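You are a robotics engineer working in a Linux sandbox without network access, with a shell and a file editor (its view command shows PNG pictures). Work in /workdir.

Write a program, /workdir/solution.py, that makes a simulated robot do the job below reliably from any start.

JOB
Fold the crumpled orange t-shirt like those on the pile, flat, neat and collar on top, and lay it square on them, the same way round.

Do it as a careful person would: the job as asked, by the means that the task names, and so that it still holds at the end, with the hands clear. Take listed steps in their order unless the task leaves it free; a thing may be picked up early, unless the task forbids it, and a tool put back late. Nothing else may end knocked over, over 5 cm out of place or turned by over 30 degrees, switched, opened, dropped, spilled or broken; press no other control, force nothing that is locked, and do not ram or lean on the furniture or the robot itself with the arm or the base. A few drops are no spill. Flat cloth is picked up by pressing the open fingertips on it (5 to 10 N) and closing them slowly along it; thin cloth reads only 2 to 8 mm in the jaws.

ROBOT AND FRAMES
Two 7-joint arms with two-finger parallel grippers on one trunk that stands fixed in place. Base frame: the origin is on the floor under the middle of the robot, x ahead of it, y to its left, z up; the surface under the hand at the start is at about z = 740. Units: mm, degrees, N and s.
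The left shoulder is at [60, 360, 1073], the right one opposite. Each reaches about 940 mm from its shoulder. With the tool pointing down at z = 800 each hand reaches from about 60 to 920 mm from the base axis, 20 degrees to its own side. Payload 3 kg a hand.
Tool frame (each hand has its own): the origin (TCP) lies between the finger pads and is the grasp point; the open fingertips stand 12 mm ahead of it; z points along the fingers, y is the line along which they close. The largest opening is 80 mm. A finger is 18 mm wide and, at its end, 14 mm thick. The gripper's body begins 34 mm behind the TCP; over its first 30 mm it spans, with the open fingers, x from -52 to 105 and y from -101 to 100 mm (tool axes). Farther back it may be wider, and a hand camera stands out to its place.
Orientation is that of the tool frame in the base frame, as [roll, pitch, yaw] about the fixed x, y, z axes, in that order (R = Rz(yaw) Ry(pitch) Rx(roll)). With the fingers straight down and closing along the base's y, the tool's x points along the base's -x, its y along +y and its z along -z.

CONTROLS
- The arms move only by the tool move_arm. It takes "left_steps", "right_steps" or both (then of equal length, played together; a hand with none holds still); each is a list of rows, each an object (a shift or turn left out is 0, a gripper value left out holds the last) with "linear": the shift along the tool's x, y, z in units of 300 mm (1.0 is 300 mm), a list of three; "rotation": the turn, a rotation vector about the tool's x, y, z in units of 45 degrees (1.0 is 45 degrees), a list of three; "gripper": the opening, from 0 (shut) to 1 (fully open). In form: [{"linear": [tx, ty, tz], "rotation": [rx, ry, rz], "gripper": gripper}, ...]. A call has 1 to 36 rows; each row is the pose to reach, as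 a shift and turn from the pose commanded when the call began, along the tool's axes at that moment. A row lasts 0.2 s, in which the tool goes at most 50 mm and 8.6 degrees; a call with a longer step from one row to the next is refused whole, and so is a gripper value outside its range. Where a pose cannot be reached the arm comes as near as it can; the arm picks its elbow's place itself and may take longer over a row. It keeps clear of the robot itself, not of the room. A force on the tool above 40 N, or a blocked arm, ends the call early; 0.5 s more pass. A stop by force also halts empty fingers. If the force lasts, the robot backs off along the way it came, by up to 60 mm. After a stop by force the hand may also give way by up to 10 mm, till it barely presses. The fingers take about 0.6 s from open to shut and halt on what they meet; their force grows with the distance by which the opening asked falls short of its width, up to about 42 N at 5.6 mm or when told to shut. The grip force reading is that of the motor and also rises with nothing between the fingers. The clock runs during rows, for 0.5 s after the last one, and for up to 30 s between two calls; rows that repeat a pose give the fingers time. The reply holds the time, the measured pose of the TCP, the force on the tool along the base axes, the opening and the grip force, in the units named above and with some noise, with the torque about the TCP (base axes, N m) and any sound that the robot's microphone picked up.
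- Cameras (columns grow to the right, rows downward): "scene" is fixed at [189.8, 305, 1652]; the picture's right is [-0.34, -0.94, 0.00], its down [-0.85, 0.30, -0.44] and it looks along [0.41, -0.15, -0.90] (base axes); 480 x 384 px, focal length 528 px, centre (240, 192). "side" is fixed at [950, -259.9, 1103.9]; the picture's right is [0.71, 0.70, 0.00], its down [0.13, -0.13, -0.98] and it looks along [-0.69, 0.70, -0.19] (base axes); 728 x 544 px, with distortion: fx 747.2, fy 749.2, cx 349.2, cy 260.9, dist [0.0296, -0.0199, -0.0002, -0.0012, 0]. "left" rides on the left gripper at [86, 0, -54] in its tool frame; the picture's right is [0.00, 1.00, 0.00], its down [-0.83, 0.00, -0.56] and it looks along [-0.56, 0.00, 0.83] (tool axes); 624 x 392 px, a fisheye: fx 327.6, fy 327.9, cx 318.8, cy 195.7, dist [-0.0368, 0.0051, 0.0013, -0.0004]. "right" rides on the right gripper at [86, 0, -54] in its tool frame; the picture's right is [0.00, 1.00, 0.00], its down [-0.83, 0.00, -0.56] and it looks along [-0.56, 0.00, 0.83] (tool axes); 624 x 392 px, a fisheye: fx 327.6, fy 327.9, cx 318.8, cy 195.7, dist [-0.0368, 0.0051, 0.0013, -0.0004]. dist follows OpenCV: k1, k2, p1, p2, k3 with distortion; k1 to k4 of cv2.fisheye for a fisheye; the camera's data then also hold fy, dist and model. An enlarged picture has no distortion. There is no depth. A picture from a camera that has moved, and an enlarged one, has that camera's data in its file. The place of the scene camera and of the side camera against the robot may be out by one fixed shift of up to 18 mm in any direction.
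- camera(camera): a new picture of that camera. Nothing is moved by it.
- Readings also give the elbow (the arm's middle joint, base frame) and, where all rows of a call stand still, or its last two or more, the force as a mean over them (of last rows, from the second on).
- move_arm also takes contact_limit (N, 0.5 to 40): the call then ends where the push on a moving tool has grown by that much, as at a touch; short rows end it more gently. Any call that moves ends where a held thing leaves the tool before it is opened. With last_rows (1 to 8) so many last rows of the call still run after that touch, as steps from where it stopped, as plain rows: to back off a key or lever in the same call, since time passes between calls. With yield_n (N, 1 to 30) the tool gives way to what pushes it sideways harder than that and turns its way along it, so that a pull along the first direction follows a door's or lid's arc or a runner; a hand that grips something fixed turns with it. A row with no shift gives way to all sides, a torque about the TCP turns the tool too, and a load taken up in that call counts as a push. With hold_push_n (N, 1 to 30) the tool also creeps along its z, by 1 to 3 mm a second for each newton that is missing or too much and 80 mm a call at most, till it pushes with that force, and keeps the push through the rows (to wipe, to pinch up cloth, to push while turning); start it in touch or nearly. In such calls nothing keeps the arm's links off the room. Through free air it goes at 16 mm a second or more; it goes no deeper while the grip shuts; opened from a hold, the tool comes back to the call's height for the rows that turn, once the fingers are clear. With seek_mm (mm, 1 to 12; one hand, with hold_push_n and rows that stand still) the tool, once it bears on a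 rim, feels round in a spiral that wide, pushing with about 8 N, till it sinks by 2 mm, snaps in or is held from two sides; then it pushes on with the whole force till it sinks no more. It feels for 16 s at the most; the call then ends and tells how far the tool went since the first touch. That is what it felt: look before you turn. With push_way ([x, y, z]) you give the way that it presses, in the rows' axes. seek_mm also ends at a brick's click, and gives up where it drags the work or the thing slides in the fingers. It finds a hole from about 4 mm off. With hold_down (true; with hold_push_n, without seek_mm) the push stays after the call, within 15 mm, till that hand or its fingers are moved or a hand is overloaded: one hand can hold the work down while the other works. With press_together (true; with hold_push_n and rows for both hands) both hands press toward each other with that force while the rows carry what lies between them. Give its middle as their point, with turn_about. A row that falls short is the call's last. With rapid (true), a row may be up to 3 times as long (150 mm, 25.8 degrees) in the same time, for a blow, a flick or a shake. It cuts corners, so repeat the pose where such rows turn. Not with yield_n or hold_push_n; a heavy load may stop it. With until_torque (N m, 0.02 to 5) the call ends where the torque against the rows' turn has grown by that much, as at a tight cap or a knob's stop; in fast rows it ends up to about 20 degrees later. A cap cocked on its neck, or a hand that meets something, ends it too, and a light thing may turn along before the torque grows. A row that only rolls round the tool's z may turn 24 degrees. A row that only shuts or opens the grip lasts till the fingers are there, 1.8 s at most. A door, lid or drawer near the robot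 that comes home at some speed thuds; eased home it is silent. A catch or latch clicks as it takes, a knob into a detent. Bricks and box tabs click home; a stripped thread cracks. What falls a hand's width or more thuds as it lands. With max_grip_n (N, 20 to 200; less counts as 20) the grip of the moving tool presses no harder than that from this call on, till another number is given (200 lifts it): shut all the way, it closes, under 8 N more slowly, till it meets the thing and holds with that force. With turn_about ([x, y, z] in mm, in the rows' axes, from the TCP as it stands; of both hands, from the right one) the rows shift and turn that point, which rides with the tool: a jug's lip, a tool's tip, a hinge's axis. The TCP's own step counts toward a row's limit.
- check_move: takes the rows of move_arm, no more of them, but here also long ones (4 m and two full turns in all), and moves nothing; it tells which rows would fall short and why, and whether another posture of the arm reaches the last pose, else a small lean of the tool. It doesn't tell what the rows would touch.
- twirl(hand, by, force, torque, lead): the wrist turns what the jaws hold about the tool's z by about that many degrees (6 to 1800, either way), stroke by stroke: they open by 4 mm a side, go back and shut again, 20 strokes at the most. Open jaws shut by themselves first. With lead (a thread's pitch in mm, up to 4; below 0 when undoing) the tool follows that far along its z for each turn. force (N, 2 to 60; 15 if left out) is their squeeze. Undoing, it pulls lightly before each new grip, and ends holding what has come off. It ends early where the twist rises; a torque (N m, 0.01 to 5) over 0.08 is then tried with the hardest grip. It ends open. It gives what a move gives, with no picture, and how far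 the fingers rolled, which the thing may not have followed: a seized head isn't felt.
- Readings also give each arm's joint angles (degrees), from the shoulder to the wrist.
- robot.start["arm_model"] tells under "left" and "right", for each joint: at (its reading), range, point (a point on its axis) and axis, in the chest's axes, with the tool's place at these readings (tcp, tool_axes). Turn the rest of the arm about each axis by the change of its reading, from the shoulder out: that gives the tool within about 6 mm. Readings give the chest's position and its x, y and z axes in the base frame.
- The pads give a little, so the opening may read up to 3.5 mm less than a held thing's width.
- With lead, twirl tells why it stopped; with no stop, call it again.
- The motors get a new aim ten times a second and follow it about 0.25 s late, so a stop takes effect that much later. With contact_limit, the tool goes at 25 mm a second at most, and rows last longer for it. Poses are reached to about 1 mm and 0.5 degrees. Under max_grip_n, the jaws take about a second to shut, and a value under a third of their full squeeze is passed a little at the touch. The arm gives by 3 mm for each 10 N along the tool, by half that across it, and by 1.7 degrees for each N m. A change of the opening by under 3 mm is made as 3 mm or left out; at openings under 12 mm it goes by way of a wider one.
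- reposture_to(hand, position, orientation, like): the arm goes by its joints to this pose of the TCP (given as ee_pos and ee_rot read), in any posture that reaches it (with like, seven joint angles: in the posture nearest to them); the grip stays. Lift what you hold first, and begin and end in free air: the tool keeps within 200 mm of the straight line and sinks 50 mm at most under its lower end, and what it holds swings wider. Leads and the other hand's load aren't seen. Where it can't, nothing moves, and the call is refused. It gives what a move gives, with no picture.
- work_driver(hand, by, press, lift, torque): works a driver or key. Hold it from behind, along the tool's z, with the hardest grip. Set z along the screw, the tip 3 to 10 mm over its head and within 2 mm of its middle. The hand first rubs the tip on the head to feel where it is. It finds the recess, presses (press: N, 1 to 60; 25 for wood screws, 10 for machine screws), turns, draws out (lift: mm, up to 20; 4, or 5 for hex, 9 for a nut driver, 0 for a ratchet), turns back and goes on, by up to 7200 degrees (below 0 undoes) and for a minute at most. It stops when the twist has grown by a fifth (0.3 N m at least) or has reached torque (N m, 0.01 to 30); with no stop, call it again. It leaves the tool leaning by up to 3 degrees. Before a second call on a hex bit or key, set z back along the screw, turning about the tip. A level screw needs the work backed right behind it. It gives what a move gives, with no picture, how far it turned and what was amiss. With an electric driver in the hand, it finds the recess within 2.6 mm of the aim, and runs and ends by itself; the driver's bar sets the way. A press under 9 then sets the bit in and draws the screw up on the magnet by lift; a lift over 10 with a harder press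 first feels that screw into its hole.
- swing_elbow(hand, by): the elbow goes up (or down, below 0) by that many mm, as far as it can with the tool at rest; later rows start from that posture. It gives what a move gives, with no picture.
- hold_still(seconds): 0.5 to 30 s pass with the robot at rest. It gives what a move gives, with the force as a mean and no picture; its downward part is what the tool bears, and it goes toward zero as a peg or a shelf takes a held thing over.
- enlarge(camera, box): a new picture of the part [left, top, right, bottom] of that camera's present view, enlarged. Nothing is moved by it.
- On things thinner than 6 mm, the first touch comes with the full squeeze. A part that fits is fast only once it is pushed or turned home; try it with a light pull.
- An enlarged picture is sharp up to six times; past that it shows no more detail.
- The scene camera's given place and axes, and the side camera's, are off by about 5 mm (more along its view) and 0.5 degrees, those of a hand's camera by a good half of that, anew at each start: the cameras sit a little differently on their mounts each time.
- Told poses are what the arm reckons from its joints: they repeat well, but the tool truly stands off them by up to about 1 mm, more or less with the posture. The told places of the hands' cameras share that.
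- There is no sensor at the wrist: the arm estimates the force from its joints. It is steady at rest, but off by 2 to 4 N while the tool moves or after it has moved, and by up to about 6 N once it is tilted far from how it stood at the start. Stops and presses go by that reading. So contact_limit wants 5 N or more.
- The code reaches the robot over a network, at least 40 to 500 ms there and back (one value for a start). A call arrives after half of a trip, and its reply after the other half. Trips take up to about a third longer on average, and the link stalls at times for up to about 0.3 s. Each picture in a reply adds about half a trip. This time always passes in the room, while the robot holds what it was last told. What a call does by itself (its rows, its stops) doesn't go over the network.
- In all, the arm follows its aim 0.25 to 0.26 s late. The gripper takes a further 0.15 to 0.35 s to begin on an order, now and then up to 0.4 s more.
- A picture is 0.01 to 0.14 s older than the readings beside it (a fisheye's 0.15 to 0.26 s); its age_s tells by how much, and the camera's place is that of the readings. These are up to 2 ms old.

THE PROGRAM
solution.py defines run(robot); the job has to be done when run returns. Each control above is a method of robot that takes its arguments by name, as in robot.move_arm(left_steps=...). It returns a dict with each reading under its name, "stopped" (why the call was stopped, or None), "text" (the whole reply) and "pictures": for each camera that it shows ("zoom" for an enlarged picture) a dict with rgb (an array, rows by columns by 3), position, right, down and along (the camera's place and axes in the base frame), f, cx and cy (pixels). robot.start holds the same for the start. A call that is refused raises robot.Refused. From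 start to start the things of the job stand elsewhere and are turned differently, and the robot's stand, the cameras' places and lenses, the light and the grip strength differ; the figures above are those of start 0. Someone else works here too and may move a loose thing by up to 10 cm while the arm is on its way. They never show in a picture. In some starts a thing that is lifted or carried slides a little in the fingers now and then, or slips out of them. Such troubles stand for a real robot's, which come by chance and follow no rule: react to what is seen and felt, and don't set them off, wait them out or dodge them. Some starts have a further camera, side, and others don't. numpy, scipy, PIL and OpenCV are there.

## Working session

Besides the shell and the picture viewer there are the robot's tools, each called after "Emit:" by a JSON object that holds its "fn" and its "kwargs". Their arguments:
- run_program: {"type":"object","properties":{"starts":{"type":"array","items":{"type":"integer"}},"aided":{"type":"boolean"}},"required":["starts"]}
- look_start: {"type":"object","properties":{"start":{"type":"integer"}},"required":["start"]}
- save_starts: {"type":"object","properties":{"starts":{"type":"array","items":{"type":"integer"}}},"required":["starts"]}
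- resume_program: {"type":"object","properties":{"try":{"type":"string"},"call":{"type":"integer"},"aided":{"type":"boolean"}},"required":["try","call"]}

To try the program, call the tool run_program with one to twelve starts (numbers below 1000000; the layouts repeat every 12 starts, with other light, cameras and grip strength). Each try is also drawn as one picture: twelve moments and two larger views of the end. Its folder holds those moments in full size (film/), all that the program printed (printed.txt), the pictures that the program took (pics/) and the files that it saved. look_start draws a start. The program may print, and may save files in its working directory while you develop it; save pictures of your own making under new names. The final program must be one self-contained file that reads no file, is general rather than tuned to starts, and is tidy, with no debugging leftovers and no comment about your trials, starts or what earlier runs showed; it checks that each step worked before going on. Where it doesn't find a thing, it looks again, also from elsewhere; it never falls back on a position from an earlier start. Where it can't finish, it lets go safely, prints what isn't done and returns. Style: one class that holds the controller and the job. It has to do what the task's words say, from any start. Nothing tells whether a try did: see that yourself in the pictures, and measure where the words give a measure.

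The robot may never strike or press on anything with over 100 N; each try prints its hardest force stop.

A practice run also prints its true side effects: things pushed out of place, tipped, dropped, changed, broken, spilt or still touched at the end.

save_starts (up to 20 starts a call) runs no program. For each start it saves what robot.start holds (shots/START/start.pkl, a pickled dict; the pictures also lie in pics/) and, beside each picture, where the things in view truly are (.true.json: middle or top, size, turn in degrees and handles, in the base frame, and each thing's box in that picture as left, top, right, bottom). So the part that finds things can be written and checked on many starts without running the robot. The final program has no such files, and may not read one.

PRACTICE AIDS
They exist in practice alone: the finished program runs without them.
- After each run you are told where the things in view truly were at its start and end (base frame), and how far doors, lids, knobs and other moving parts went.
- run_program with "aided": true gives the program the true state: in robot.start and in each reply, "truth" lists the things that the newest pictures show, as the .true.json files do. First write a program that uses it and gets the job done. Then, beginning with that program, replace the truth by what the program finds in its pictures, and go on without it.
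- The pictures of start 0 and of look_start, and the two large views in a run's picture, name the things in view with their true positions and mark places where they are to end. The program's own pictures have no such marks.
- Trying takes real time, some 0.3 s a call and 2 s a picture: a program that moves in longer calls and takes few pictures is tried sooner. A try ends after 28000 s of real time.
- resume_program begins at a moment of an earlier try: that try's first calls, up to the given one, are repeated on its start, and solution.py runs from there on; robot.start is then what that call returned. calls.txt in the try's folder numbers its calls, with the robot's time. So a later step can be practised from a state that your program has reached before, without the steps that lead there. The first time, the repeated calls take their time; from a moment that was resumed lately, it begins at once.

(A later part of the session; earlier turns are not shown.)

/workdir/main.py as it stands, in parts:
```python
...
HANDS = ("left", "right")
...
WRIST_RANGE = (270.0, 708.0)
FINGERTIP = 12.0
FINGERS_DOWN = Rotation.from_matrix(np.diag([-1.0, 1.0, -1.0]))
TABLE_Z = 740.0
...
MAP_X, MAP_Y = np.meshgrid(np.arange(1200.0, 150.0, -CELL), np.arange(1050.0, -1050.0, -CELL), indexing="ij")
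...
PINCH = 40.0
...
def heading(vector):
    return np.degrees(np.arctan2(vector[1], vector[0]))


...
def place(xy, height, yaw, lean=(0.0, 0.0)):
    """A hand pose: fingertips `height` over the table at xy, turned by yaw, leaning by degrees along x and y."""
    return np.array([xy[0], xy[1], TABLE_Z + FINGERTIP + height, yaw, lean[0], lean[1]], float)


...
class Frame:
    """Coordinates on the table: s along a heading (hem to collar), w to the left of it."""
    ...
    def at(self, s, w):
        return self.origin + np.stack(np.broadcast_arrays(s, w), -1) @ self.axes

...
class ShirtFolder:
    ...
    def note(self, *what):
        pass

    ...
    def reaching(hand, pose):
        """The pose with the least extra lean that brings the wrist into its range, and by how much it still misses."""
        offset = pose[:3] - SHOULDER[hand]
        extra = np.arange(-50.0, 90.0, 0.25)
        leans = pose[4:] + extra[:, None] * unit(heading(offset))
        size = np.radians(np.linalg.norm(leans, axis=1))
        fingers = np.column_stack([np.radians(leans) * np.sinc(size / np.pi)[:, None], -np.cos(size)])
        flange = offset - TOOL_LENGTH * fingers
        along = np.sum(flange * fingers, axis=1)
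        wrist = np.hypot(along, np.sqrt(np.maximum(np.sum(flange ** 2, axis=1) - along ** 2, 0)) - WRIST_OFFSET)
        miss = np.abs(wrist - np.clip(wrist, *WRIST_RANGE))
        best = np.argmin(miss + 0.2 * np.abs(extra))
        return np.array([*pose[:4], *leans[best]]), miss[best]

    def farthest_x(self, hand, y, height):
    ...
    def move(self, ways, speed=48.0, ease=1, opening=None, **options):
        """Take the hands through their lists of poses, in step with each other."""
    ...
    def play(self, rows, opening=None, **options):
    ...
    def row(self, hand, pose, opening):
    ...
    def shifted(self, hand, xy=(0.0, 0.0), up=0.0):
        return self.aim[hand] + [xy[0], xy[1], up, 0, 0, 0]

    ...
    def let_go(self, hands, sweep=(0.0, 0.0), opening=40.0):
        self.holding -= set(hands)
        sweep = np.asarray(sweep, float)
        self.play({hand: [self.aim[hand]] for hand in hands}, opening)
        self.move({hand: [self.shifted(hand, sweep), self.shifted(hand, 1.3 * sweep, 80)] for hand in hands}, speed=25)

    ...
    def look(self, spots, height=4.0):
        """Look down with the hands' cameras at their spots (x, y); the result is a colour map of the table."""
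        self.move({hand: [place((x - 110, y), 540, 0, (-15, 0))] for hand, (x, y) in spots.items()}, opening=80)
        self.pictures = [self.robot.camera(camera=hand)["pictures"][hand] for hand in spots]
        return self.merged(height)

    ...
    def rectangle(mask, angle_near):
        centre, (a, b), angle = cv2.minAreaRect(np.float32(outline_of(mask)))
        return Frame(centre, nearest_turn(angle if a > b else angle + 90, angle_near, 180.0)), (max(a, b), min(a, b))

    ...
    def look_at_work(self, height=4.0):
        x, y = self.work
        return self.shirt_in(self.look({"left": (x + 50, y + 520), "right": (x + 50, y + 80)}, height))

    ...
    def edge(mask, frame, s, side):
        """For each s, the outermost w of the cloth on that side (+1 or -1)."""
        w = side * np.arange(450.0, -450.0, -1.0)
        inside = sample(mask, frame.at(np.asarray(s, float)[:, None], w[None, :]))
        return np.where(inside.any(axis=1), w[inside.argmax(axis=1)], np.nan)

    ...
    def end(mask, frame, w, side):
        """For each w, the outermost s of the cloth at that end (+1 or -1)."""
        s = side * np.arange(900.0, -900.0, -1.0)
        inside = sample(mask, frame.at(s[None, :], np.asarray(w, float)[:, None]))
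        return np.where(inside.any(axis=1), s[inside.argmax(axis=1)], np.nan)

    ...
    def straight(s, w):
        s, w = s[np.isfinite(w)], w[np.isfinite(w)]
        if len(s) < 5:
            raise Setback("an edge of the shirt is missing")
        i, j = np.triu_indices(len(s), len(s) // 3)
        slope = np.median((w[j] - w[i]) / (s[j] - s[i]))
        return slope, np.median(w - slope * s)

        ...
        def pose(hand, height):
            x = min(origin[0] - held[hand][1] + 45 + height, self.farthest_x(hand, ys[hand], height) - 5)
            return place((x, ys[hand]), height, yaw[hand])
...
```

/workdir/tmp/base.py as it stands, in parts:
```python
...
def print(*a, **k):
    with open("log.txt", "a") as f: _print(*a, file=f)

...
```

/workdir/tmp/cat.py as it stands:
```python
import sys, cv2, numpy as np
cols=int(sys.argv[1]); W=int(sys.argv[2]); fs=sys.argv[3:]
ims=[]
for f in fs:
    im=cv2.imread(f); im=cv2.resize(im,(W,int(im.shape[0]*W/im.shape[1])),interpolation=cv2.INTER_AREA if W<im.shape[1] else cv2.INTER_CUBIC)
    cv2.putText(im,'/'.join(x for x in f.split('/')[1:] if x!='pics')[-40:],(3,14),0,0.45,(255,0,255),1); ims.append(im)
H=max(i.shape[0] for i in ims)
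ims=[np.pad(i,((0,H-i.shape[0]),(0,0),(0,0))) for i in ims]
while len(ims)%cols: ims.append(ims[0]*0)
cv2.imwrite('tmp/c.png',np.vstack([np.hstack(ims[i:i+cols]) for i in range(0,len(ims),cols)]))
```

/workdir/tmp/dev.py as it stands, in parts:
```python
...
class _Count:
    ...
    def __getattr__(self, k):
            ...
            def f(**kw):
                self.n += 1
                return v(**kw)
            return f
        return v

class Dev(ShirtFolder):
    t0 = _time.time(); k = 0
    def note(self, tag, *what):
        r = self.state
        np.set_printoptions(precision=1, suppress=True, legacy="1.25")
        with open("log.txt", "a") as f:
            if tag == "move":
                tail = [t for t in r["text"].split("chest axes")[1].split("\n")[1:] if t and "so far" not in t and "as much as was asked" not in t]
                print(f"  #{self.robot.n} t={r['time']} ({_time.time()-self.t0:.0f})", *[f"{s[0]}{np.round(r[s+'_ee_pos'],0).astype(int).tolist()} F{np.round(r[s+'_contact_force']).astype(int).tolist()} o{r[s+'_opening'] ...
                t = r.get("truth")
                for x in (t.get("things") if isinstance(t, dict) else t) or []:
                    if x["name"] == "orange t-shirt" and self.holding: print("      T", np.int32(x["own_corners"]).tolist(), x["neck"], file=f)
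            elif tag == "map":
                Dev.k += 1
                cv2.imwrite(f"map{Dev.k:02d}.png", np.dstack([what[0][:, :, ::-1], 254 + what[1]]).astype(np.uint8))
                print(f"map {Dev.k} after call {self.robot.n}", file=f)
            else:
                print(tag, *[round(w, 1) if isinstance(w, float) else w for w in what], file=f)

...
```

```bash
cd /workdir && python - <<'E'
s=open('main.py').read()
s=s.replace('''        return np.array([*pose[:4], *leans[best]]), miss[best]
''','''        yaw = np.clip(pose[3], *(heading(offset) + YAW_RANGE[hand]))
        return np.array([*pose[:3], yaw, *leans[best]]), miss[best]
''')
s=s.replace('''FINGERTIP = 12.0
''','''YAW_RANGE = {"left": np.array([-200.0, 110.0]), "right": np.array([-110.0, 200.0])}
FINGERTIP = 12.0
''')
open('main.py','w').write(s)
E
cat > tmp/e6.py <<'E'

def run(robot):
    s = Dev(_Count(robot))
    f = open("probe.txt","w")
    def probe(tag, L, R):
        # close in along x from wide apart to 100 mm
        far = {"left": L + [60,120,100,0,0,0], "right": R + [-60,-120,100,0,0,0]}
        ok = s.move({h:[far[h]] for h in HANDS}, opening=40)
        ds = list(range(320, 99, -20))
        rows = {"left": [s.reaching("left", L+[d/2-95,0,0,0,0,0])[0] for d in ds], "right": [s.reaching("right", R-[d/2-95,0,0,0,0,0])[0] for d in ds]}
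        t = robot.check_move(**{h+"_steps":[s.row(h,p,None) for p in rows[h]] for h in HANDS})["text"]
        print(tag, ok, np.round(rows["left"][6][3:]), np.round(rows["right"][6][3:]), t[:400], file=f, flush=True)
    for yl, yr, ll, lr in ((-180,0,0,0),(-180,0,-15,15),(0,180,-30,30),(-180,180,-15,30)):
        for y in (-225, 0, 160, 320):
            probe((yl,yr,ll,lr,y), place((645,y),90,yl,(ll,0)), place((455,y),90,yr,(lr,0)))
E
cat main.py tmp/dev.py tmp/e6.py > solution.py
```

```text
(no output)
```

Emit:
{"fn": "run_program", "kwargs": {"starts": [2], "aided": true}}

```text
start 2: the program ran to its end; ended at 56 s after 32 calls; force stops 0; side effects: none; picture: runs/008_start2/film.png
truly, at the start (base frame, mm): orange t-shirt middle [577.0, 43.0, 768.0], its own corners (two of the hem, then the upper outer ends) [[457.0, -154.0, 745.0], [447.0, 289.0, 742.0], [691.0, 54.0, 745.0], [653.0, -12.0, 741.0]], the middle of its top edge [643.0, 56.0, 779.0], 27% lying open; folded orange t-shirt middle [530.0, -444.0, 769.0], turned -89.0 degrees; folded orange t-shirt middle [536.0, -452.0, 749.0], turned -91.0 degrees
truly, at the end (base frame, mm): orange t-shirt middle [577.0, 43.0, 768.0], its own corners (two of the hem, then the upper outer ends) [[457.0, -154.0, 745.0], [447.0, 289.0, 742.0], [691.0, 54.0, 745.0], [653.0, -12.0, 741.0]], the middle of its top edge [643.0, 56.0, 779.0], 27% lying open
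```

```bash
cd /workdir && cat runs/008_start2/probe.txt; cat runs/008_start2/log.txt | cut -c1-200
```

```text
(-180, 0, 0, 0, -225) True [-180.    7.   -7.] [0. 0. 0.] left hand would fall short: row 7, 8 (row 7: the arm would meet the other arm; short by 10.0 mm and 2.0 degrees; another posture of the arm reaches the last pose)
right hand would fall short: row 6, 7 (row 6: the arm would meet the other arm; short by 8.0 mm and 0.0 degrees; another posture of the arm reaches the last pose)
(-180, 0, 0, 0, 0) True [-180.    0.    0.] [0. 0. 0.] every row is in reach
(-180, 0, 0, 0, 160) True [-180.    0.    0.] [0. 0. 0.] every row is in reach
(-180, 0, 0, 0, 320) True [-180.    0.    0.] [0. 0. 0.] every row is in reach
(-180, 0, -15, 15, -225) True [-180.    0.  -15.] [ 0. 15.  0.] every row is in reach
(-180, 0, -15, 15, 0) True [-180.  -15.    0.] [ 0. 15.  0.] every row is in reach
(-180, 0, -15, 15, 160) True [-180.  -15.    0.] [ 0. 15.  0.] every row is in reach
(-180, 0, -15, 15, 320) True [-180.  -15.    0.] [ 0. 15.  0.] every row is in reach
(0, 180, -30, 30, -225) True [  0.  -6. -23.] [180.  21.  -3.] every row is in reach
(0, 180, -30, 30, 0) True [  0. -30.   0.] [180.  30.   0.] every row is in reach
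(0, 180, -30, 30, 160) True [  0. -30.   0.] [180.  30.   0.] every row is in reach
(0, 180, -30, 30, 320) True [  0. -30.   0.] [180.  30.   0.] every row is in reach
(-180, 180, -15, 30, -225) True [-180.    0.  -15.] [180.  21.  -3.] every row is in reach
(-180, 180, -15, 30, 0) True [-180.  -15.    0.] [180.  30.   0.] every row is in reach
(-180, 180, -15, 30, 160) True [-180.  -15.    0.] [180.  30.   0.] every row is in reach
(-180, 180, -15, 30, 320) True [-180.  -15.    0.] [180.  30.   0.] every row is in reach
  #1 t=5.8 (2) l[705, -105, 942] F[1, 1, 1] o40.0 r[395, -345, 942] F[0, 0, 0] o40.0
  #2 t=8.1 (4) l[705, 122, 942] F[1, 2, -1] o40.0 r[394, -119, 942] F[-1, 1, -1] o40.0
  #3 t=10.0 (6) l[704, 279, 942] F[1, -1, 2] o40.0 r[395, 40, 942] F[0, -1, 0] o40.0
  #4 t=12.7 (7) l[706, 438, 942] F[2, 2, 1] o40.0 r[395, 200, 942] F[-1, -1, -2] o40.0
  #5 t=17.1 (10) l[706, -104, 942] F[0, 2, 1] o40.0 r[396, -344, 942] F[0, 0, 0] o40.0
  #6 t=19.3 (11) l[705, 120, 942] F[2, 1, 1] o40.0 r[395, -119, 942] F[0, 1, 0] o40.0
  #7 t=22.0 (13) l[705, 278, 942] F[1, 3, -1] o40.0 r[395, 39, 942] F[-1, 0, -2] o40.0
  #8 t=24.7 (14) l[705, 438, 942] F[2, 2, 0] o40.0 r[395, 199, 942] F[0, -1, -1] o40.0
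  #9 t=31.7 (18) l[706, -104, 942] F[1, 2, 1] o40.0 r[395, -344, 942] F[1, 0, -1] o40.0
  #10 t=34.9 (20) l[706, 121, 942] F[0, 4, 1] o40.0 r[395, -120, 942] F[0, 0, -1] o40.0
  #11 t=37.7 (21) l[705, 278, 941] F[1, 4, 0] o40.0 r[396, 38, 942] F[0, 1, 0] o40.0
  #12 t=40.4 (23) l[705, 439, 942] F[1, 3, 2] o40.0 r[395, 199, 942] F[0, 1, -2] o40.0
  #13 t=47.4 (27) l[705, -104, 943] F[2, 0, 1] o40.0 r[396, -344, 942] F[0, 0, 0] o40.0
  #14 t=50.5 (28) l[705, 119, 942] F[1, 2, 2] o40.0 r[395, -120, 942] F[0, 0, 0] o40.0
  #15 t=53.2 (29) l[705, 279, 942] F[1, 2, 1] o40.0 r[395, 39, 941] F[-1, 0, -1] o40.0
  #16 t=55.3 (31) l[705, 440, 942] F[2, 4, 1] o40.0 r[395, 199, 941] F[-1, 0, 0] o40.0
```

```bash
cd /workdir && cat > tmp/e6.py <<'E'

def run(robot):
    s = Dev(_Count(robot))
    f = open("probe.txt","w")
    def probe(tag, L, R):
        # close in along x from wide apart to 100 mm
        far = {"left": L + [60,120,100,0,0,0], "right": R + [-60,-120,100,0,0,0]}
        ok = s.move({h:[far[h]] for h in HANDS}, opening=40)
        ds = list(range(320, 99, -10))
        rows = {"left": [s.reaching("left", L+[d/2-95,0,0,0,0,0])[0] for d in ds], "right": [s.reaching("right", R-[d/2-95,0,0,0,0,0])[0] for d in ds]}
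        ok2 = s.play(rows); r = s.state
        print(tag, ok, ok2, np.round(np.subtract(r["left_ee_pos"], r["right_ee_pos"])), r["stopped"], np.round(r["left_joint angles"]), np.round(r["right_joint angles"]), file=f, flush=True)
        if tag[2]==0: robot.camera(camera="side")
        s.move({h:[far[h]] for h in HANDS}, opening=40)
    for yl, yr, ll, lr in ((-180,0,0,0),(-180,0,-15,15),(-180,180,-15,30)):
        for y in (-225, 0, 160, 320):
            probe((yl,yr,ll,lr,y), place((645,y),90,yl,(ll,0)), place((455,y),90,yr,(lr,0)))
E
cat main.py tmp/dev.py tmp/e6.py > solution.py
```

```text
(no output)
```

Emit:
{"fn": "run_program", "kwargs": {"starts": [14], "aided": true}}

```text
start 14: the program ran to its end; ended at 124 s after 40 calls; force stops 0; side effects: none; picture: runs/009_start14/film.png
truly, at the start (base frame, mm): orange t-shirt middle [577.0, 43.0, 768.0], its own corners (two of the hem, then the upper outer ends) [[457.0, -154.0, 745.0], [447.0, 289.0, 742.0], [691.0, 54.0, 745.0], [653.0, -12.0, 741.0]], the middle of its top edge [643.0, 55.0, 779.0], 27% lying open; folded orange t-shirt middle [530.0, -444.0, 769.0], turned -89.0 degrees; folded orange t-shirt middle [536.0, -452.0, 749.0], turned -91.0 degrees
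truly, at the end (base frame, mm): orange t-shirt middle [576.0, 42.0, 767.0], its own corners (two of the hem, then the upper outer ends) [[457.0, -154.0, 745.0], [447.0, 289.0, 742.0], [691.0, 53.0, 745.0], [653.0, -14.0, 741.0]], the middle of its top edge [643.0, 55.0, 778.0], 27% lying open
```

```bash
cd /workdir && cat runs/009_start14/probe.txt; python tmp/cat.py 2 728 $(ls runs/009_start14/pics/*side.png | tail -4)
```

```text
(-180, 0, 0, 0, -225) True False [214.   0.   0.] stopped in row 17 (left hand): the arm was blocked (arm near the other arm); the commanded pose is now the measured one [  21.   84.   66.   43.  -72.   67. -118.] [  8.   5.  11. 155.  -2.  20.  21.]
(-180, 0, 0, 0, 0) True False [195.   0.   0.] None [ -18.   71.   70.   89.  -70.   71. -116.] [ 20.  21.  22. 131. -15.  30.  54.]
(-180, 0, 0, 0, 160) True False [211.  -0.  -0.] stopped in row 17 (left hand): the arm was blocked (arm near the other arm); the commanded pose is now the measured one [ -40.   68.   72.  104.  -72.   68. -123.] [ 30.  38.  25. 104. -22.  43.  68.]
(-180, 0, 0, 0, 320) True False [190.   1.   1.] stopped in row 19 (left hand): the arm was blocked (arm near the other arm); the commanded pose is now the measured one [   3.   26.    1.  120.   -1.   34. -175.] [ 48.  65.  24.  54. -24.  66.  68.]
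(-180, 0, -15, 15, -225) True False [112.  -1.  -0.] stopped in row 26 (left hand): the arm was blocked (arm near the other arm); the commanded pose is now the measured one [  21.   79.   59.   46.  -50.   72. -122.] [  2.  11.   8. 151. -48.   6.  58.]
(-180, 0, -15, 15, 0) True True [100.  -1.  -0.] None [ -14.   64.   62.   89.  -47.   73. -123.] [  3.  28.  35. 126. -56.  28.  83.]
(-180, 0, -15, 15, 160) True True [100.  -1.   1.] None [ -38.   59.   66.  106.  -50.   71. -130.] [ 18.  45.  37. 100. -56.  45.  87.]
(-180, 0, -15, 15, 320) True True [101.   0.   1.] None [ -32.   33.   38.  116.  -23.   55. -161.] [ 42.  69.  36.  53. -52.  64.  78.]
(-180, 180, -15, 30, -225) True True [100.   0.   1.] None [  29.   71.   35.   47.  -24.   68. -129.] [  11.   14.   -1.  140. -125.    6.  -46.]
(-180, 180, -15, 30, 0) True True [100.   1.   0.] None [  -1.   49.   40.   91.  -24.   64. -134.] [ 19.  24.  19. 128. -83.  24. -68.]
(-180, 180, -15, 30, 160) True True [100.   1.  -0.] None [ -18.   38.   40.  109.  -23.   57. -146.] [ 34.  38.  20. 104. -67.  37. -78.]
(-180, 180, -15, 30, 320) True True [100.   0.   0.] None [ -34.   33.   39.  116.  -24.   55. -160.] [ 48.  62.  23.  63. -59.  54. -89.]
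```

View /workdir/tmp/c.png

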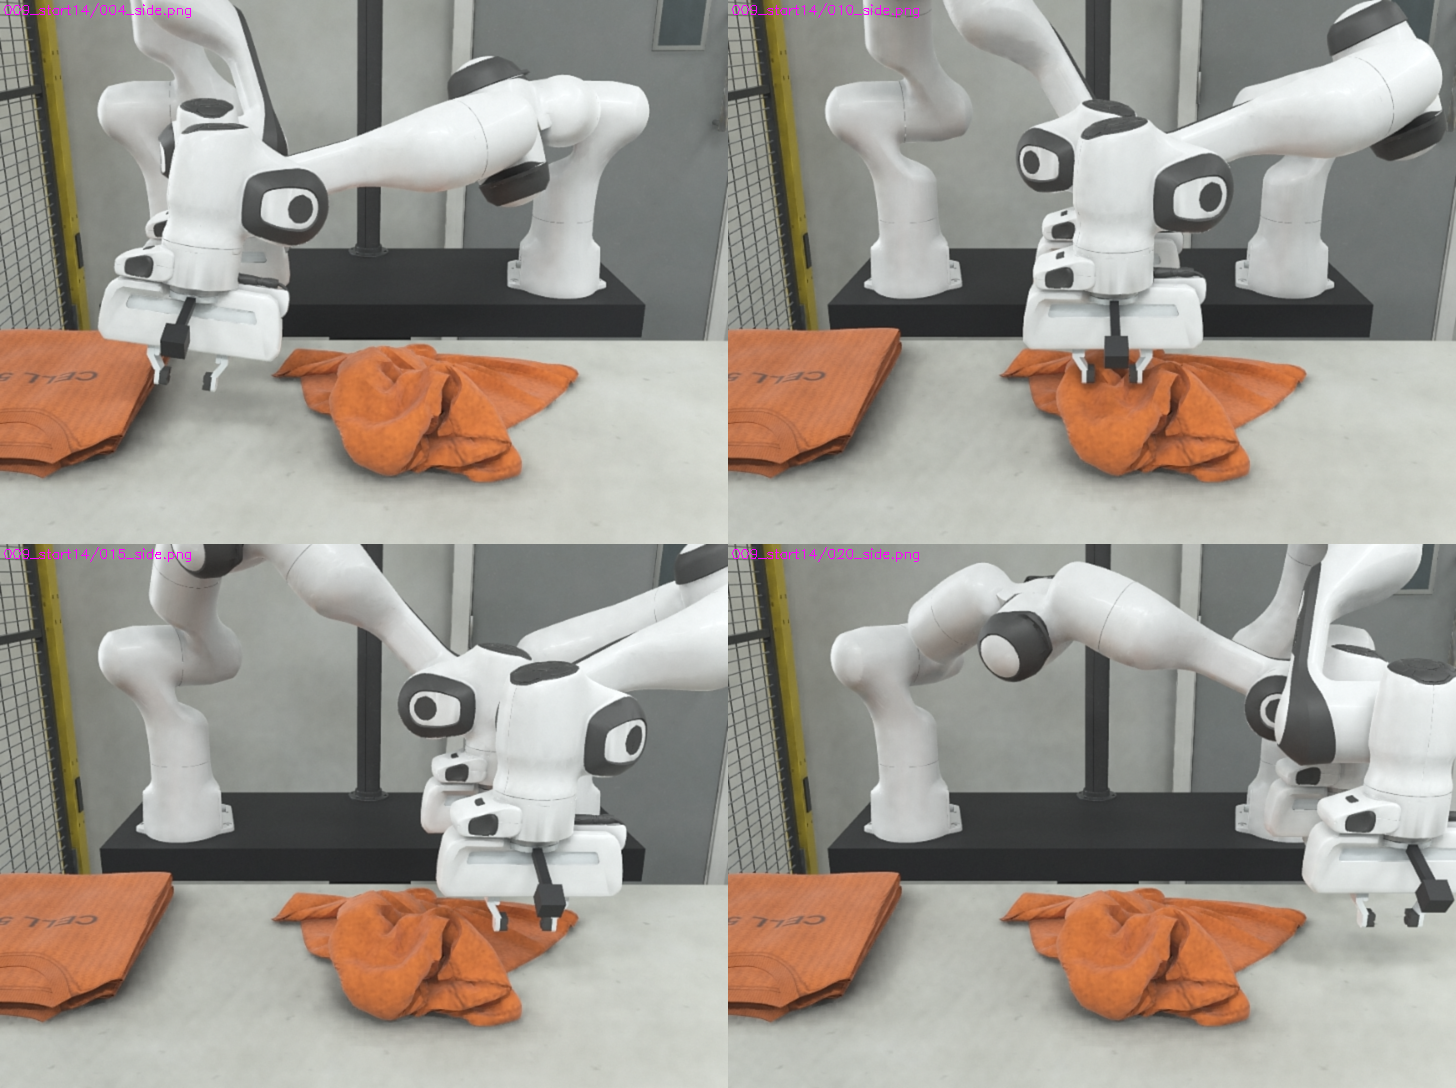

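```bash
cd /workdir
cat > tmp/e7.py <<'E'

class E7(Dev):
    def snap(self):
        self.robot.camera(camera="side"); self.robot.camera(camera="scene")
    def pinch2(self, poses, opening=PINCH, above=22.0):
        self.move({h: [p + [0,0,70+above,0,0,0], p + [0,0,above,0,0,0]] for h, p in poses.items()}, opening=opening)
        free = set(poses)
        while free:
            self.move({h: [poses[h] + [0,0,0.6,0,0,0]] for h in free}, speed=2.5, contact_limit=9)
            stop = self.state["stopped"] or ""
            free = {hand for hand in free if stop and hand not in stop}
        pressed = {}
        for hand in poses:
            pressed[hand] = [self.aim[hand].copy()]
            pressed[hand][0][2] = max(self.state[hand + "_ee_pos"][2] - 2.2, TABLE_Z + FINGERTIP + 0.6)
        self.play(pressed, opening / 2)
        for _ in range(3):
            if self.play({hand: [self.aim[hand]] for hand in poses}, 0.0):
                break
        self.holding |= set(poses)
    def strip_frame(self, mask):
        frame, size = self.rectangle(mask, 90.0)
        for _ in range(2):
            s = np.arange(-size[0]/2+40, size[0]/2-80, 10.0)
            a, b = (self.straight(s, self.edge(mask, frame, s, side)) for side in (1, -1))
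            frame = Frame(frame.at(0, (a[1]+b[1])/2), frame.angle + np.degrees((a[0]+b[0])/2))
        w = np.arange(-90, 91, 10.)
        s0 = np.nanmedian(self.end(mask, frame, w, -1)); s1 = np.nanmax(self.end(mask, frame, w, 1))
        self.note("strip", frame.at(s0,0), frame.angle, s1-s0, a[1]-b[1])
        return Frame(frame.at(s0, 0), frame.angle), s1 - s0, a[1] - b[1]
    def half(self):
        mask = self.look_at_work(8.0)
        frame, length, width = self.strip_frame(mask)
        w = {"left": -width/2+42, "right": width/2-42}
        s = {h: np.nanmax(self.end(mask, frame, w[h] + np.array([-8, 0, 8]), -1)) + 28 for h in HANDS}
        yaw = {"left": frame.angle - 270, "right": frame.angle - 90}
        def pose(h, ss, height, lean=0):
            return place(frame.at(ss, w[h]), height, yaw[h], frame.axes[1] * {"left": 0, "right": -14}[h] + lean * frame.axes[0])
        self.pinch2({h: pose(h, s[h], 0) for h in HANDS})
        crease = 660 - 364 + 4
        r = crease - 48 - 10
        self.move({h: [pose(h, crease + r * a, 20 + r * u) for a, u in ((-0.85, 0.35), (-0.5, 0.7), (0, 0.85))] for h in HANDS}, speed=35, ease=2)
        self.snap()
        self.move({h: [pose(h, crease + r * a, 20 + r * u, l) for a, u, l in ((0.5, 0.68, 0), (0.85, 0.33, 0), (1, 0.03, 0))] for h in HANDS}, speed=35, ease=2)
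        self.snap()
        self.let_go(HANDS, 45 * frame.axes[0])
    def transfer(self):
        mask = self.look_at_work(12.0)
        frame, length, width = self.strip_frame(mask)
        self.pinch2({"right": place(frame.at(22, 0), 0, frame.angle - 90)}, 60, 40)
        self.snap()
        H = 320
        self.move({"right": [place(frame.at(50 + H*(1-np.cos(a)), 0), 10+0.93*H*np.sin(a), frame.angle - 90) for a in np.radians([20, 45, 70, 90])]}, speed=35, ease=2)
        self.snap()
        self.move({"right": [self.shifted("right", up=90)]}, speed=25)
        self.snap()
        P = self.pile
        self.move({"right": [place(P.at(185, 0), 39+H+35, P.angle + 90)]}, speed=35, ease=5)
        self.snap()
        self.move({"right": [place(P.at(165, 0), 39+H-10, P.angle + 90), place(P.at(30, 0), 39+H-130, P.angle + 90)]}, speed=25, ease=2)
        self.snap()
        self.move({"right": [place(P.at(-130, 0), 39+22, P.angle + 90)]}, speed=25, ease=2)
        self.snap()
        self.let_go(["right"], (-45, 0))
        self.look({"right": (600, -400)})
def run(robot):
    s = E7(_Count(robot))
    s.work = np.array([550., -234.]); s.right_edge=-732
    s.pile = Frame((522,-445), 0.0)
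    s.pile_mask = (abs(MAP_X-522)<195)&(abs(MAP_Y+445)<155)
    s.half(); s.transfer()
E
cat main.py tmp/dev.py tmp/e7.py > solution.py
```

```text
(no output)
```

Emit:
{"fn": "resume_program", "kwargs": {"try": "006_start2", "call": 44, "aided": true}}

```text
start 2: the program crashed; ended at 154 s after 9 calls; force stops 0; side effects: shirt is still touched; picture: runs/010_start2/film.png
truly, at the start (base frame, mm): orange t-shirt middle [577.0, 43.0, 768.0], its own corners (two of the hem, then the upper outer ends) [[457.0, -154.0, 745.0], [447.0, 289.0, 742.0], [691.0, 54.0, 745.0], [653.0, -12.0, 741.0]], the middle of its top edge [643.0, 56.0, 779.0], 27% lying open; folded orange t-shirt middle [530.0, -444.0, 769.0], turned -89.0 degrees; folded orange t-shirt middle [536.0, -452.0, 749.0], turned -91.0 degrees
truly, at the end (base frame, mm): orange t-shirt middle [537.0, 154.0, 769.0], its own corners (two of the hem, then the upper outer ends) [[415.0, -10.0, 760.0], [464.0, 42.0, 978.0], [510.0, 313.0, 764.0], [625.0, 270.0, 751.0]], the middle of its top edge [608.0, 395.0, 742.0], 36% lying open
Traceback (most recent call last):
  File "solution.py", line 581, in run
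    s.half(); s.transfer()
    ~~~~~~^^
  File "solution.py", line 552, in half
    self.move({h: [pose(h, crease + r * a, 20 + r * u) for a, u in ((-0.85, 0.35), (-0.5, 0.7), (0, 0.85))] for h in HANDS}, speed=35, ease=2)
    ~~~~~~~~~^^^^^^^^^^^^^^^^^^^^^^^^^^^^^^^^^^^^^^^^^^^^^^^^^^^^^^^^^^^^^^^^^^^^^^^^^^^^^^^^^^^^^^^^^^^^^^^^^^^^^^^^^^^^^^^^^^^^^^^^^^^^^^^^^
  File "solution.py", line 158, in move
    return self.play({hand: along(hand, np.interp(marks, total, fine)) for hand in ways}, opening, **options)
           ~~~~~~~~~^^^^^^^^^^^^^^^^^^^^^^^^^^^^^^^^^^^^^^^^^^^^^^^^^^^^^^^^^^^^^^^^^^^^^^^^^^^^^^^^^^^^^^^^^
  File "solution.py", line 179, in play
    raise Setback("the shirt slipped from the %s hand" % hand)
<run_path>.Setback: the shirt slipped from the left hand
```

```bash
cd /workdir; cat runs/010_start2/log.txt | cut -c1-300
```

```text
  #1 t=133.1 (573) l[490, 286, 1292] F[0, 0, 1] o79.9 r[490, -154, 1292] F[-1, -1, 0] o79.9
map 1 after call 3
strip [ 541.9 -242.4] 89.3 657.0 282.6
  #4 t=141.3 (584) l[643, -221, 789] F[0, 0, 1] o40.0 r[441, -199, 774] F[-1, 0, 0] o40.0
  #5 t=145.5 (608) l[642, -220, 762] F[0, 1, 2] o40.0 r[442, -198, 761] F[0, 0, 3] o40.0
  #6 t=146.9 (616) l[643, -220, 762] F[1, 1, 7] o40.0 r[442, -198, 761] F[0, 0, 3] o40.0
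  #7 t=148.5 (625) l[642, -220, 766] F[0, 1, 0] o20.4 r[442, -197, 760] F[0, 2, 9] o19.6
  #8 t=150.6 (636) l[642, -221, 766] F[1, 0, 1] o0.0 r[442, -198, 760] F[0, 2, 8] o6.3
  #9 t=153.8 (654) l[646, 56, 986] F[1, 1, 0] o0.0 r[448, 59, 976] F[0, 0, -1] o4.1
      T [[415, -10, 760], [464, 41, 977], [510, 313, 764], [625, 270, 751]] [608.0, 395.0, 742.0]
```

View /workdir/runs/010_start2/film.png

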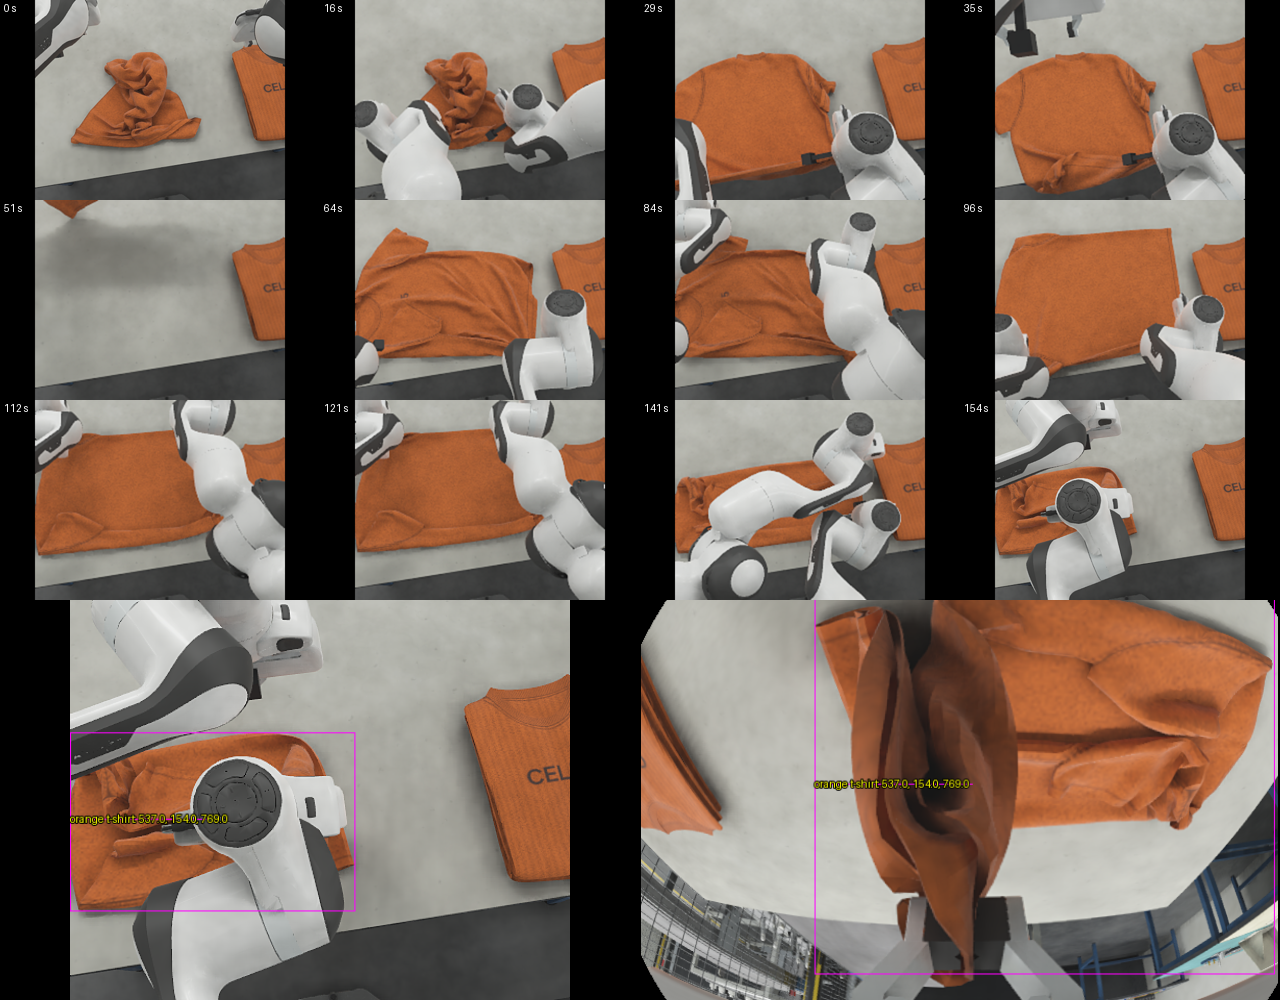

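```bash
cd /workdir && python - <<'E'
s=open('tmp/dev.py').read()
s=s.replace('''                self.n += 1
                return v(**kw)''','''                self.n += 1
                r = v(**kw)
                if k != "camera":
                    with open("full.txt", "a") as f: print(f"--- #{self.n} {k}", {a: (len(b) if a.endswith("steps") else b) for a, b in kw.items()}, "\\n" + r["text"], file=f)
                return r''')
s=s.replace('''o{r[s+'_opening']}" for s''','''o{r[s+'_opening']} j{np.round(r[s+'_joint angles'])[[2,3,5,6]].astype(int).tolist()}".replace(", ", ",") for s''')
open('tmp/dev.py','w').write(s)
s=open('tmp/e7.py').read()
s=s.replace("        self.holding |= set(poses)\n","        self.holding |= set(poses)\n        self.snap()\n        assert min(self.state[h+'_opening'] for h in poses)>1\n")
open('tmp/e7.py','w').write(s)
E
cat main.py tmp/dev.py tmp/e7.py > solution.py
```

```text
(no output)
```

Emit:
{"fn": "resume_program", "kwargs": {"try": "006_start2", "call": 44, "aided": true}}

```text
start 2: the program ran to its end; ended at 228 s after 48 calls; force stops 0; side effects: none; picture: runs/011_start2/film.png
truly, at the start (base frame, mm): orange t-shirt middle [577.0, 43.0, 768.0], its own corners (two of the hem, then the upper outer ends) [[457.0, -154.0, 745.0], [447.0, 289.0, 742.0], [691.0, 54.0, 745.0], [653.0, -12.0, 741.0]], the middle of its top edge [643.0, 56.0, 779.0], 27% lying open; folded orange t-shirt middle [530.0, -444.0, 769.0], turned -89.0 degrees; folded orange t-shirt middle [536.0, -452.0, 749.0], turned -91.0 degrees
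truly, at the end (base frame, mm): orange t-shirt middle [553.0, -444.0, 804.0], its own corners (two of the hem, then the upper outer ends) [[625.0, -432.0, 794.0], [635.0, -533.0, 791.0], [688.0, -524.0, 786.0], [642.0, -394.0, 802.0]], the middle of its top edge [697.0, -431.0, 781.0], 20% lying open
```

```bash
cd /workdir; cat runs/011_start2/log.txt | cut -c1-300; grep -v -E "^(right|chest|left_mom|left_grip)" runs/011_start2/full.txt | cut -c1-300 | head -70
```

```text
  #1 t=133.1 (6) l[490,286,1292] F[0,0,1] o79.9 j[45,94,111,0] r[490,-154,1292] F[-1,-1,0] o79.9 j[-111,87,111,17]
map 1 after call 3
strip [ 541.7 -242.3] 89.2 657.0 282.8
  #4 t=141.4 (16) l[644,-220,787] F[1,2,0] o40.0 j[45,44,59,-121] r[441,-198,774] F[-1,0,0] o40.0 j[-64,147,38,-38]
  #5 t=145.5 (38) l[642,-221,762] F[-1,0,3] o40.0 j[70,43,64,-117] r[442,-198,761] F[0,1,3] o40.0 j[-62,146,38,-39]
  #6 t=147.4 (48) l[642,-221,762] F[2,0,4] o40.0 j[77,43,67,-117] r[442,-198,761] F[0,1,2] o40.0 j[-62,146,38,-39]
  #7 t=149.0 (57) l[641,-221,760] F[1,1,3] o10.7 j[76,42,67,-118] r[441,-197,760] F[0,2,6] o18.5 j[-62,146,38,-39]
  #8 t=154.8 (91) l[641,-221,759] F[0,2,4] o2.6 j[76,42,67,-118] r[442,-197,761] F[1,3,6] o4.1 j[-62,146,38,-39]
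  #11 t=159.9 (124) l[646,55,976] F[0,1,1] o2.6 j[83,94,82,-120] r[447,58,977] F[-1,0,-1] o4.1 j[-89,123,58,12]
      T [[592, 21, 922], [458, 39, 974], [510, 310, 765], [630, 264, 751]] [614.0, 394.0, 742.0]
  #14 t=164.6 (157) l[648,298,778] F[1,0,2] o2.6 j[70,110,67,-132] r[450,300,779] F[0,0,1] o4.1 j[-64,69,58,41]
      T [[589, 253, 785], [463, 280, 779], [511, 313, 764], [628, 265, 750]] [614.0, 394.0, 742.0]
  #17 t=171.4 (204) l[648,298,778] F[2,0,2] o40.3 j[70,110,67,-132] r[450,300,778] F[0,1,1] o40.0 j[-64,69,58,41]
  #18 t=173.4 (217) l[649,357,858] F[1,3,1] o40.3 j[78,113,71,-139] r[452,358,858] F[1,-1,-2] o40.0 j[-66,45,70,51]
  #19 t=179.2 (221) l[491,286,1292] F[1,2,0] o79.9 j[122,94,111,25] r[490,-153,1292] F[1,0,1] o79.9 j[-107,86,116,4]
map 2 after call 21
strip [547.7  53. ] 90.1 355.0 278.3
  #22 t=183.9 (229) l[490,285,1291] F[1,2,1] o79.9 j[122,94,112,25] r[548,74,791] F[0,-1,-1] o59.9 j[-59,98,59,7]
  #23 t=188.3 (255) l[490,285,1291] F[2,2,1] o79.9 j[122,94,112,25] r[549,74,758] F[-1,0,2] o59.9 j[-56,96,56,6]
  #24 t=189.8 (262) l[490,285,1291] F[2,2,1] o79.9 j[122,94,112,25] r[548,76,758] F[-1,2,5] o30.7 j[-56,96,56,6]
  #25 t=195.6 (302) l[490,285,1291] F[2,2,1] o79.9 j[122,94,112,25] r[548,75,758] F[-2,2,6] o7.0 j[-56,96,56,7]
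  #30 t=201.9 (350) l[490,285,1291] F[0,2,1] o79.9 j[122,94,112,25] r[548,267,1008] F[0,0,-2] o6.7 j[-3,42,80,51]
      T [[581, 333, 755], [488, 309, 751], [503, 317, 758], [615, 268, 794]] [613.0, 369.0, 742.0]
  #33 t=203.9 (363) l[490,285,1291] F[0,2,0] o79.9 j[122,94,112,25] r[548,267,1009] F[0,0,-2] o6.7 j[-3,43,80,51]
      T [[580, 333, 755], [488, 309, 752], [503, 317, 758], [615, 268, 795]] [613.0, 369.0, 742.0]
  #36 t=211.6 (413) l[490,285,1291] F[1,2,1] o79.9 j[122,94,112,25] r[706,-444,1147] F[0,0,-2] o5.9 j[-16,85,78,-100]
      T [[676, -429, 864], [678, -513, 827], [697, -515, 789], [737, -407, 913]] [719.0, -421.0, 787.0]
  #39 t=215.5 (439) l[490,285,1291] F[1,3,2] o79.9 j[122,94,112,25] r[550,-444,982] F[0,0,-1] o5.9 j[-16,135,47,-99]
      T [[667, -438, 799], [660, -516, 781], [713, -517, 790], [701, -400, 794]] [715.0, -420.0, 776.0]
  #42 t=219.4 (468) l[490,285,1291] F[1,2,1] o79.9 j[122,94,112,25] r[391,-444,814] F[2,-1,0] o6.3 j[-17,164,15,-107]
      T [[624, -432, 794], [634, -531, 791], [687, -524, 784], [640, -395, 803]] [697.0, -431.0, 782.0]
  #45 t=221.8 (484) l[490,285,1291] F[1,2,1] o79.9 j[122,94,112,25] r[391,-444,813] F[0,-1,0] o40.0 j[-17,164,15,-107]
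  #46 t=223.8 (495) l[491,285,1291] F[0,2,2] o79.9 j[122,94,112,25] r[332,-445,893] F[1,0,0] o40.0 j[-19,164,50,-102]
  #47 t=227.3 (497) l[490,285,1291] F[1,2,1] o79.9 j[122,94,112,25] r[488,-398,1293] F[0,-1,-1] o79.9 j[2,96,110,-5]
--- #1 move_arm {'left_steps': 1, 'right_steps': 1} 
time: 133.1
left_ee_pos: [490.0, 285.9, 1292.0]
left_ee_rot: [179.9, -15.0, 180.0]
left_contact_force: [0.5, 0.5, 1.3]
left_opening: 79.9
left_joint angles: [-45.1, -14.6, 45.1, 94.3, 10.3, 111.0, 0.2]
left_elbow: [85.2, 302.0, 1393.0]
left joints allow a turn about the tool's z of: [210.0, -190.0]
--- #4 move_arm {'left_steps': 27, 'right_steps': 27} 
time: 141.4
left_ee_pos: [644.1, -220.5, 787.4]
left_ee_rot: [173.3, -7.0, -0.3]
left_contact_force: [0.8, 1.5, -0.3]
left_opening: 40.0
left_joint angles: [26.0, 80.7, 45.4, 43.9, -51.7, 59.3, -121.4]
left_elbow: [323.1, 165.9, 1066.9]
left hand out of reach, approached as far as the arm can: row 27 (row 27: the arm would meet the other arm; short by 13.0 mm and 1.0 degrees)
left joints allow a turn about the tool's z of: [90.0, -120.0]
--- #5 move_arm {'right_steps': 14, 'left_steps': 14, 'contact_limit': 9} 
time: 145.5
left_ee_pos: [641.5, -220.7, 762.1]
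left_ee_rot: [172.3, -7.8, -0.2]
left_contact_force: [-0.7, 0.0, 3.4]
left_opening: 40.0
left_joint angles: [20.2, 92.1, 69.6, 43.4, -79.9, 64.1, -117.4]
left_elbow: [328.9, 178.9, 1033.1]
left joints allow a turn about the tool's z of: [90.0, -110.0]
stopped in row 13 (right hand): the force on the tool changed by as much as was asked; the commanded pose now lies on the row's line, as far along as the tool got
--- #6 move_arm {'left_steps': 4, 'contact_limit': 9} 
time: 147.4
left_ee_pos: [641.7, -220.6, 762.1]
left_ee_rot: [172.3, -7.9, -0.2]
left_contact_force: [2.0, 0.1, 3.7]
left_opening: 40.0
left_joint angles: [19.3, 95.1, 76.6, 43.3, -87.2, 66.7, -117.1]
left_elbow: [328.9, 181.0, 1026.1]
left hand out of reach, approached as far as the arm can: row 4 (row 4: the arm would meet the other arm; short by 5.0 mm and 0.0 degrees)
left joints allow a turn about the tool's z of: [90.0, -230.0]
stopped in row 4 (left hand): the force on the tool changed by as much as was asked; the commanded pose now lies on the row's line, as far along as the tool got
--- #7 move_arm {'left_steps': 1, 'right_steps': 1} 
time: 149.0
left_ee_pos: [641.3, -220.7, 759.8]
left_ee_rot: [172.5, -7.7, -0.2]
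left_contact_force: [0.9, 1.0, 3.4]
left_opening: 10.7
left_joint angles: [19.9, 95.3, 76.5, 42.3, -86.9, 66.8, -117.6]
left_elbow: [327.2, 178.0, 1024.9]
left joints allow a turn about the tool's z of: [90.0, 0.0]
--- #8 move_arm {'left_steps': 1, 'right_steps': 1} 
time: 154.8
left_ee_pos: [641.3, -220.6, 759.4]
left_ee_rot: [172.4, -7.6, -0.3]
left_contact_force: [0.4, 2.5, 3.5]
left_mean force: [0.45, 2.4, 3.49]
left_opening: 2.6
left_joint angles: [19.9, 95.3, 76.4, 42.3, -86.8, 66.7, -117.7]
left_elbow: [327.2, 178.0, 1024.9]
left joints allow a turn about the tool's z of: [90.0, 0.0]
--- #11 move_arm {'left_steps': 12, 'right_steps': 12} 
time: 159.9
left_ee_pos: [645.8, 55.0, 976.2]
left_ee_rot: [180.0, -0.1, -0.7]
left_contact_force: [-0.5, 0.7, 1.4]
left_opening: 2.6
left_joint angles: [-29.9, 64.4, 83.3, 94.3, -64.8, 82.1, -119.6]
left_elbow: [350.9, 433.0, 1201.0]
left joints allow a turn about the tool's z of: [90.0, -260.0]
--- #14 move_arm {'left_steps': 11, 'right_steps': 11} 
time: 164.6
```

```bash
cd /workdir && python tmp/cat.py 3 640 $(ls runs/011_start2/pics/*side.png | tail -9); cp tmp/c.png tmp/d.png; grep -E "out of reach|stopped|^---" runs/011_start2/full.txt | cut -c1-200
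```

```text
--- #1 move_arm {'left_steps': 1, 'right_steps': 1} 
--- #4 move_arm {'left_steps': 27, 'right_steps': 27} 
left hand out of reach, approached as far as the arm can: row 27 (row 27: the arm would meet the other arm; short by 13.0 mm and 1.0 degrees)
--- #5 move_arm {'right_steps': 14, 'left_steps': 14, 'contact_limit': 9} 
stopped in row 13 (right hand): the force on the tool changed by as much as was asked; the commanded pose now lies on the row's line, as far along as the tool got
--- #6 move_arm {'left_steps': 4, 'contact_limit': 9} 
left hand out of reach, approached as far as the arm can: row 4 (row 4: the arm would meet the other arm; short by 5.0 mm and 0.0 degrees)
stopped in row 4 (left hand): the force on the tool changed by as much as was asked; the commanded pose now lies on the row's line, as far along as the tool got
--- #7 move_arm {'left_steps': 1, 'right_steps': 1} 
--- #8 move_arm {'left_steps': 1, 'right_steps': 1} 
--- #11 move_arm {'left_steps': 12, 'right_steps': 12} 
--- #14 move_arm {'left_steps': 11, 'right_steps': 11} 
--- #17 move_arm {'left_steps': 1, 'right_steps': 1} 
--- #18 move_arm {'left_steps': 6, 'right_steps': 6} 
--- #19 move_arm {'left_steps': 25, 'right_steps': 25} 
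--- #22 move_arm {'right_steps': 13} 
--- #23 move_arm {'right_steps': 16, 'contact_limit': 9} 
stopped in row 16 (right hand): the force on the tool changed by as much as was asked; the commanded pose now lies on the row's line, as far along as the tool got
--- #24 move_arm {'right_steps': 1} 
--- #25 move_arm {'right_steps': 1} 
--- #30 move_arm {'right_steps': 17} 
right hand out of reach, approached as far as the arm can: row 11 (row 11: the arm would meet the other arm; short by 35.0 mm and 7.0 degrees)
--- #33 move_arm {'right_steps': 4} 
right hand out of reach, approached as far as the arm can: row 1 (row 1: the arm would meet the other arm; short by 23.0 mm and 3.0 degrees)
--- #36 move_arm {'right_steps': 26} 
--- #39 move_arm {'right_steps': 11} 
--- #42 move_arm {'right_steps': 11} 
--- #45 move_arm {'right_steps': 1} 
--- #46 move_arm {'right_steps': 6} 
--- #47 move_arm {'right_steps': 13} 
```

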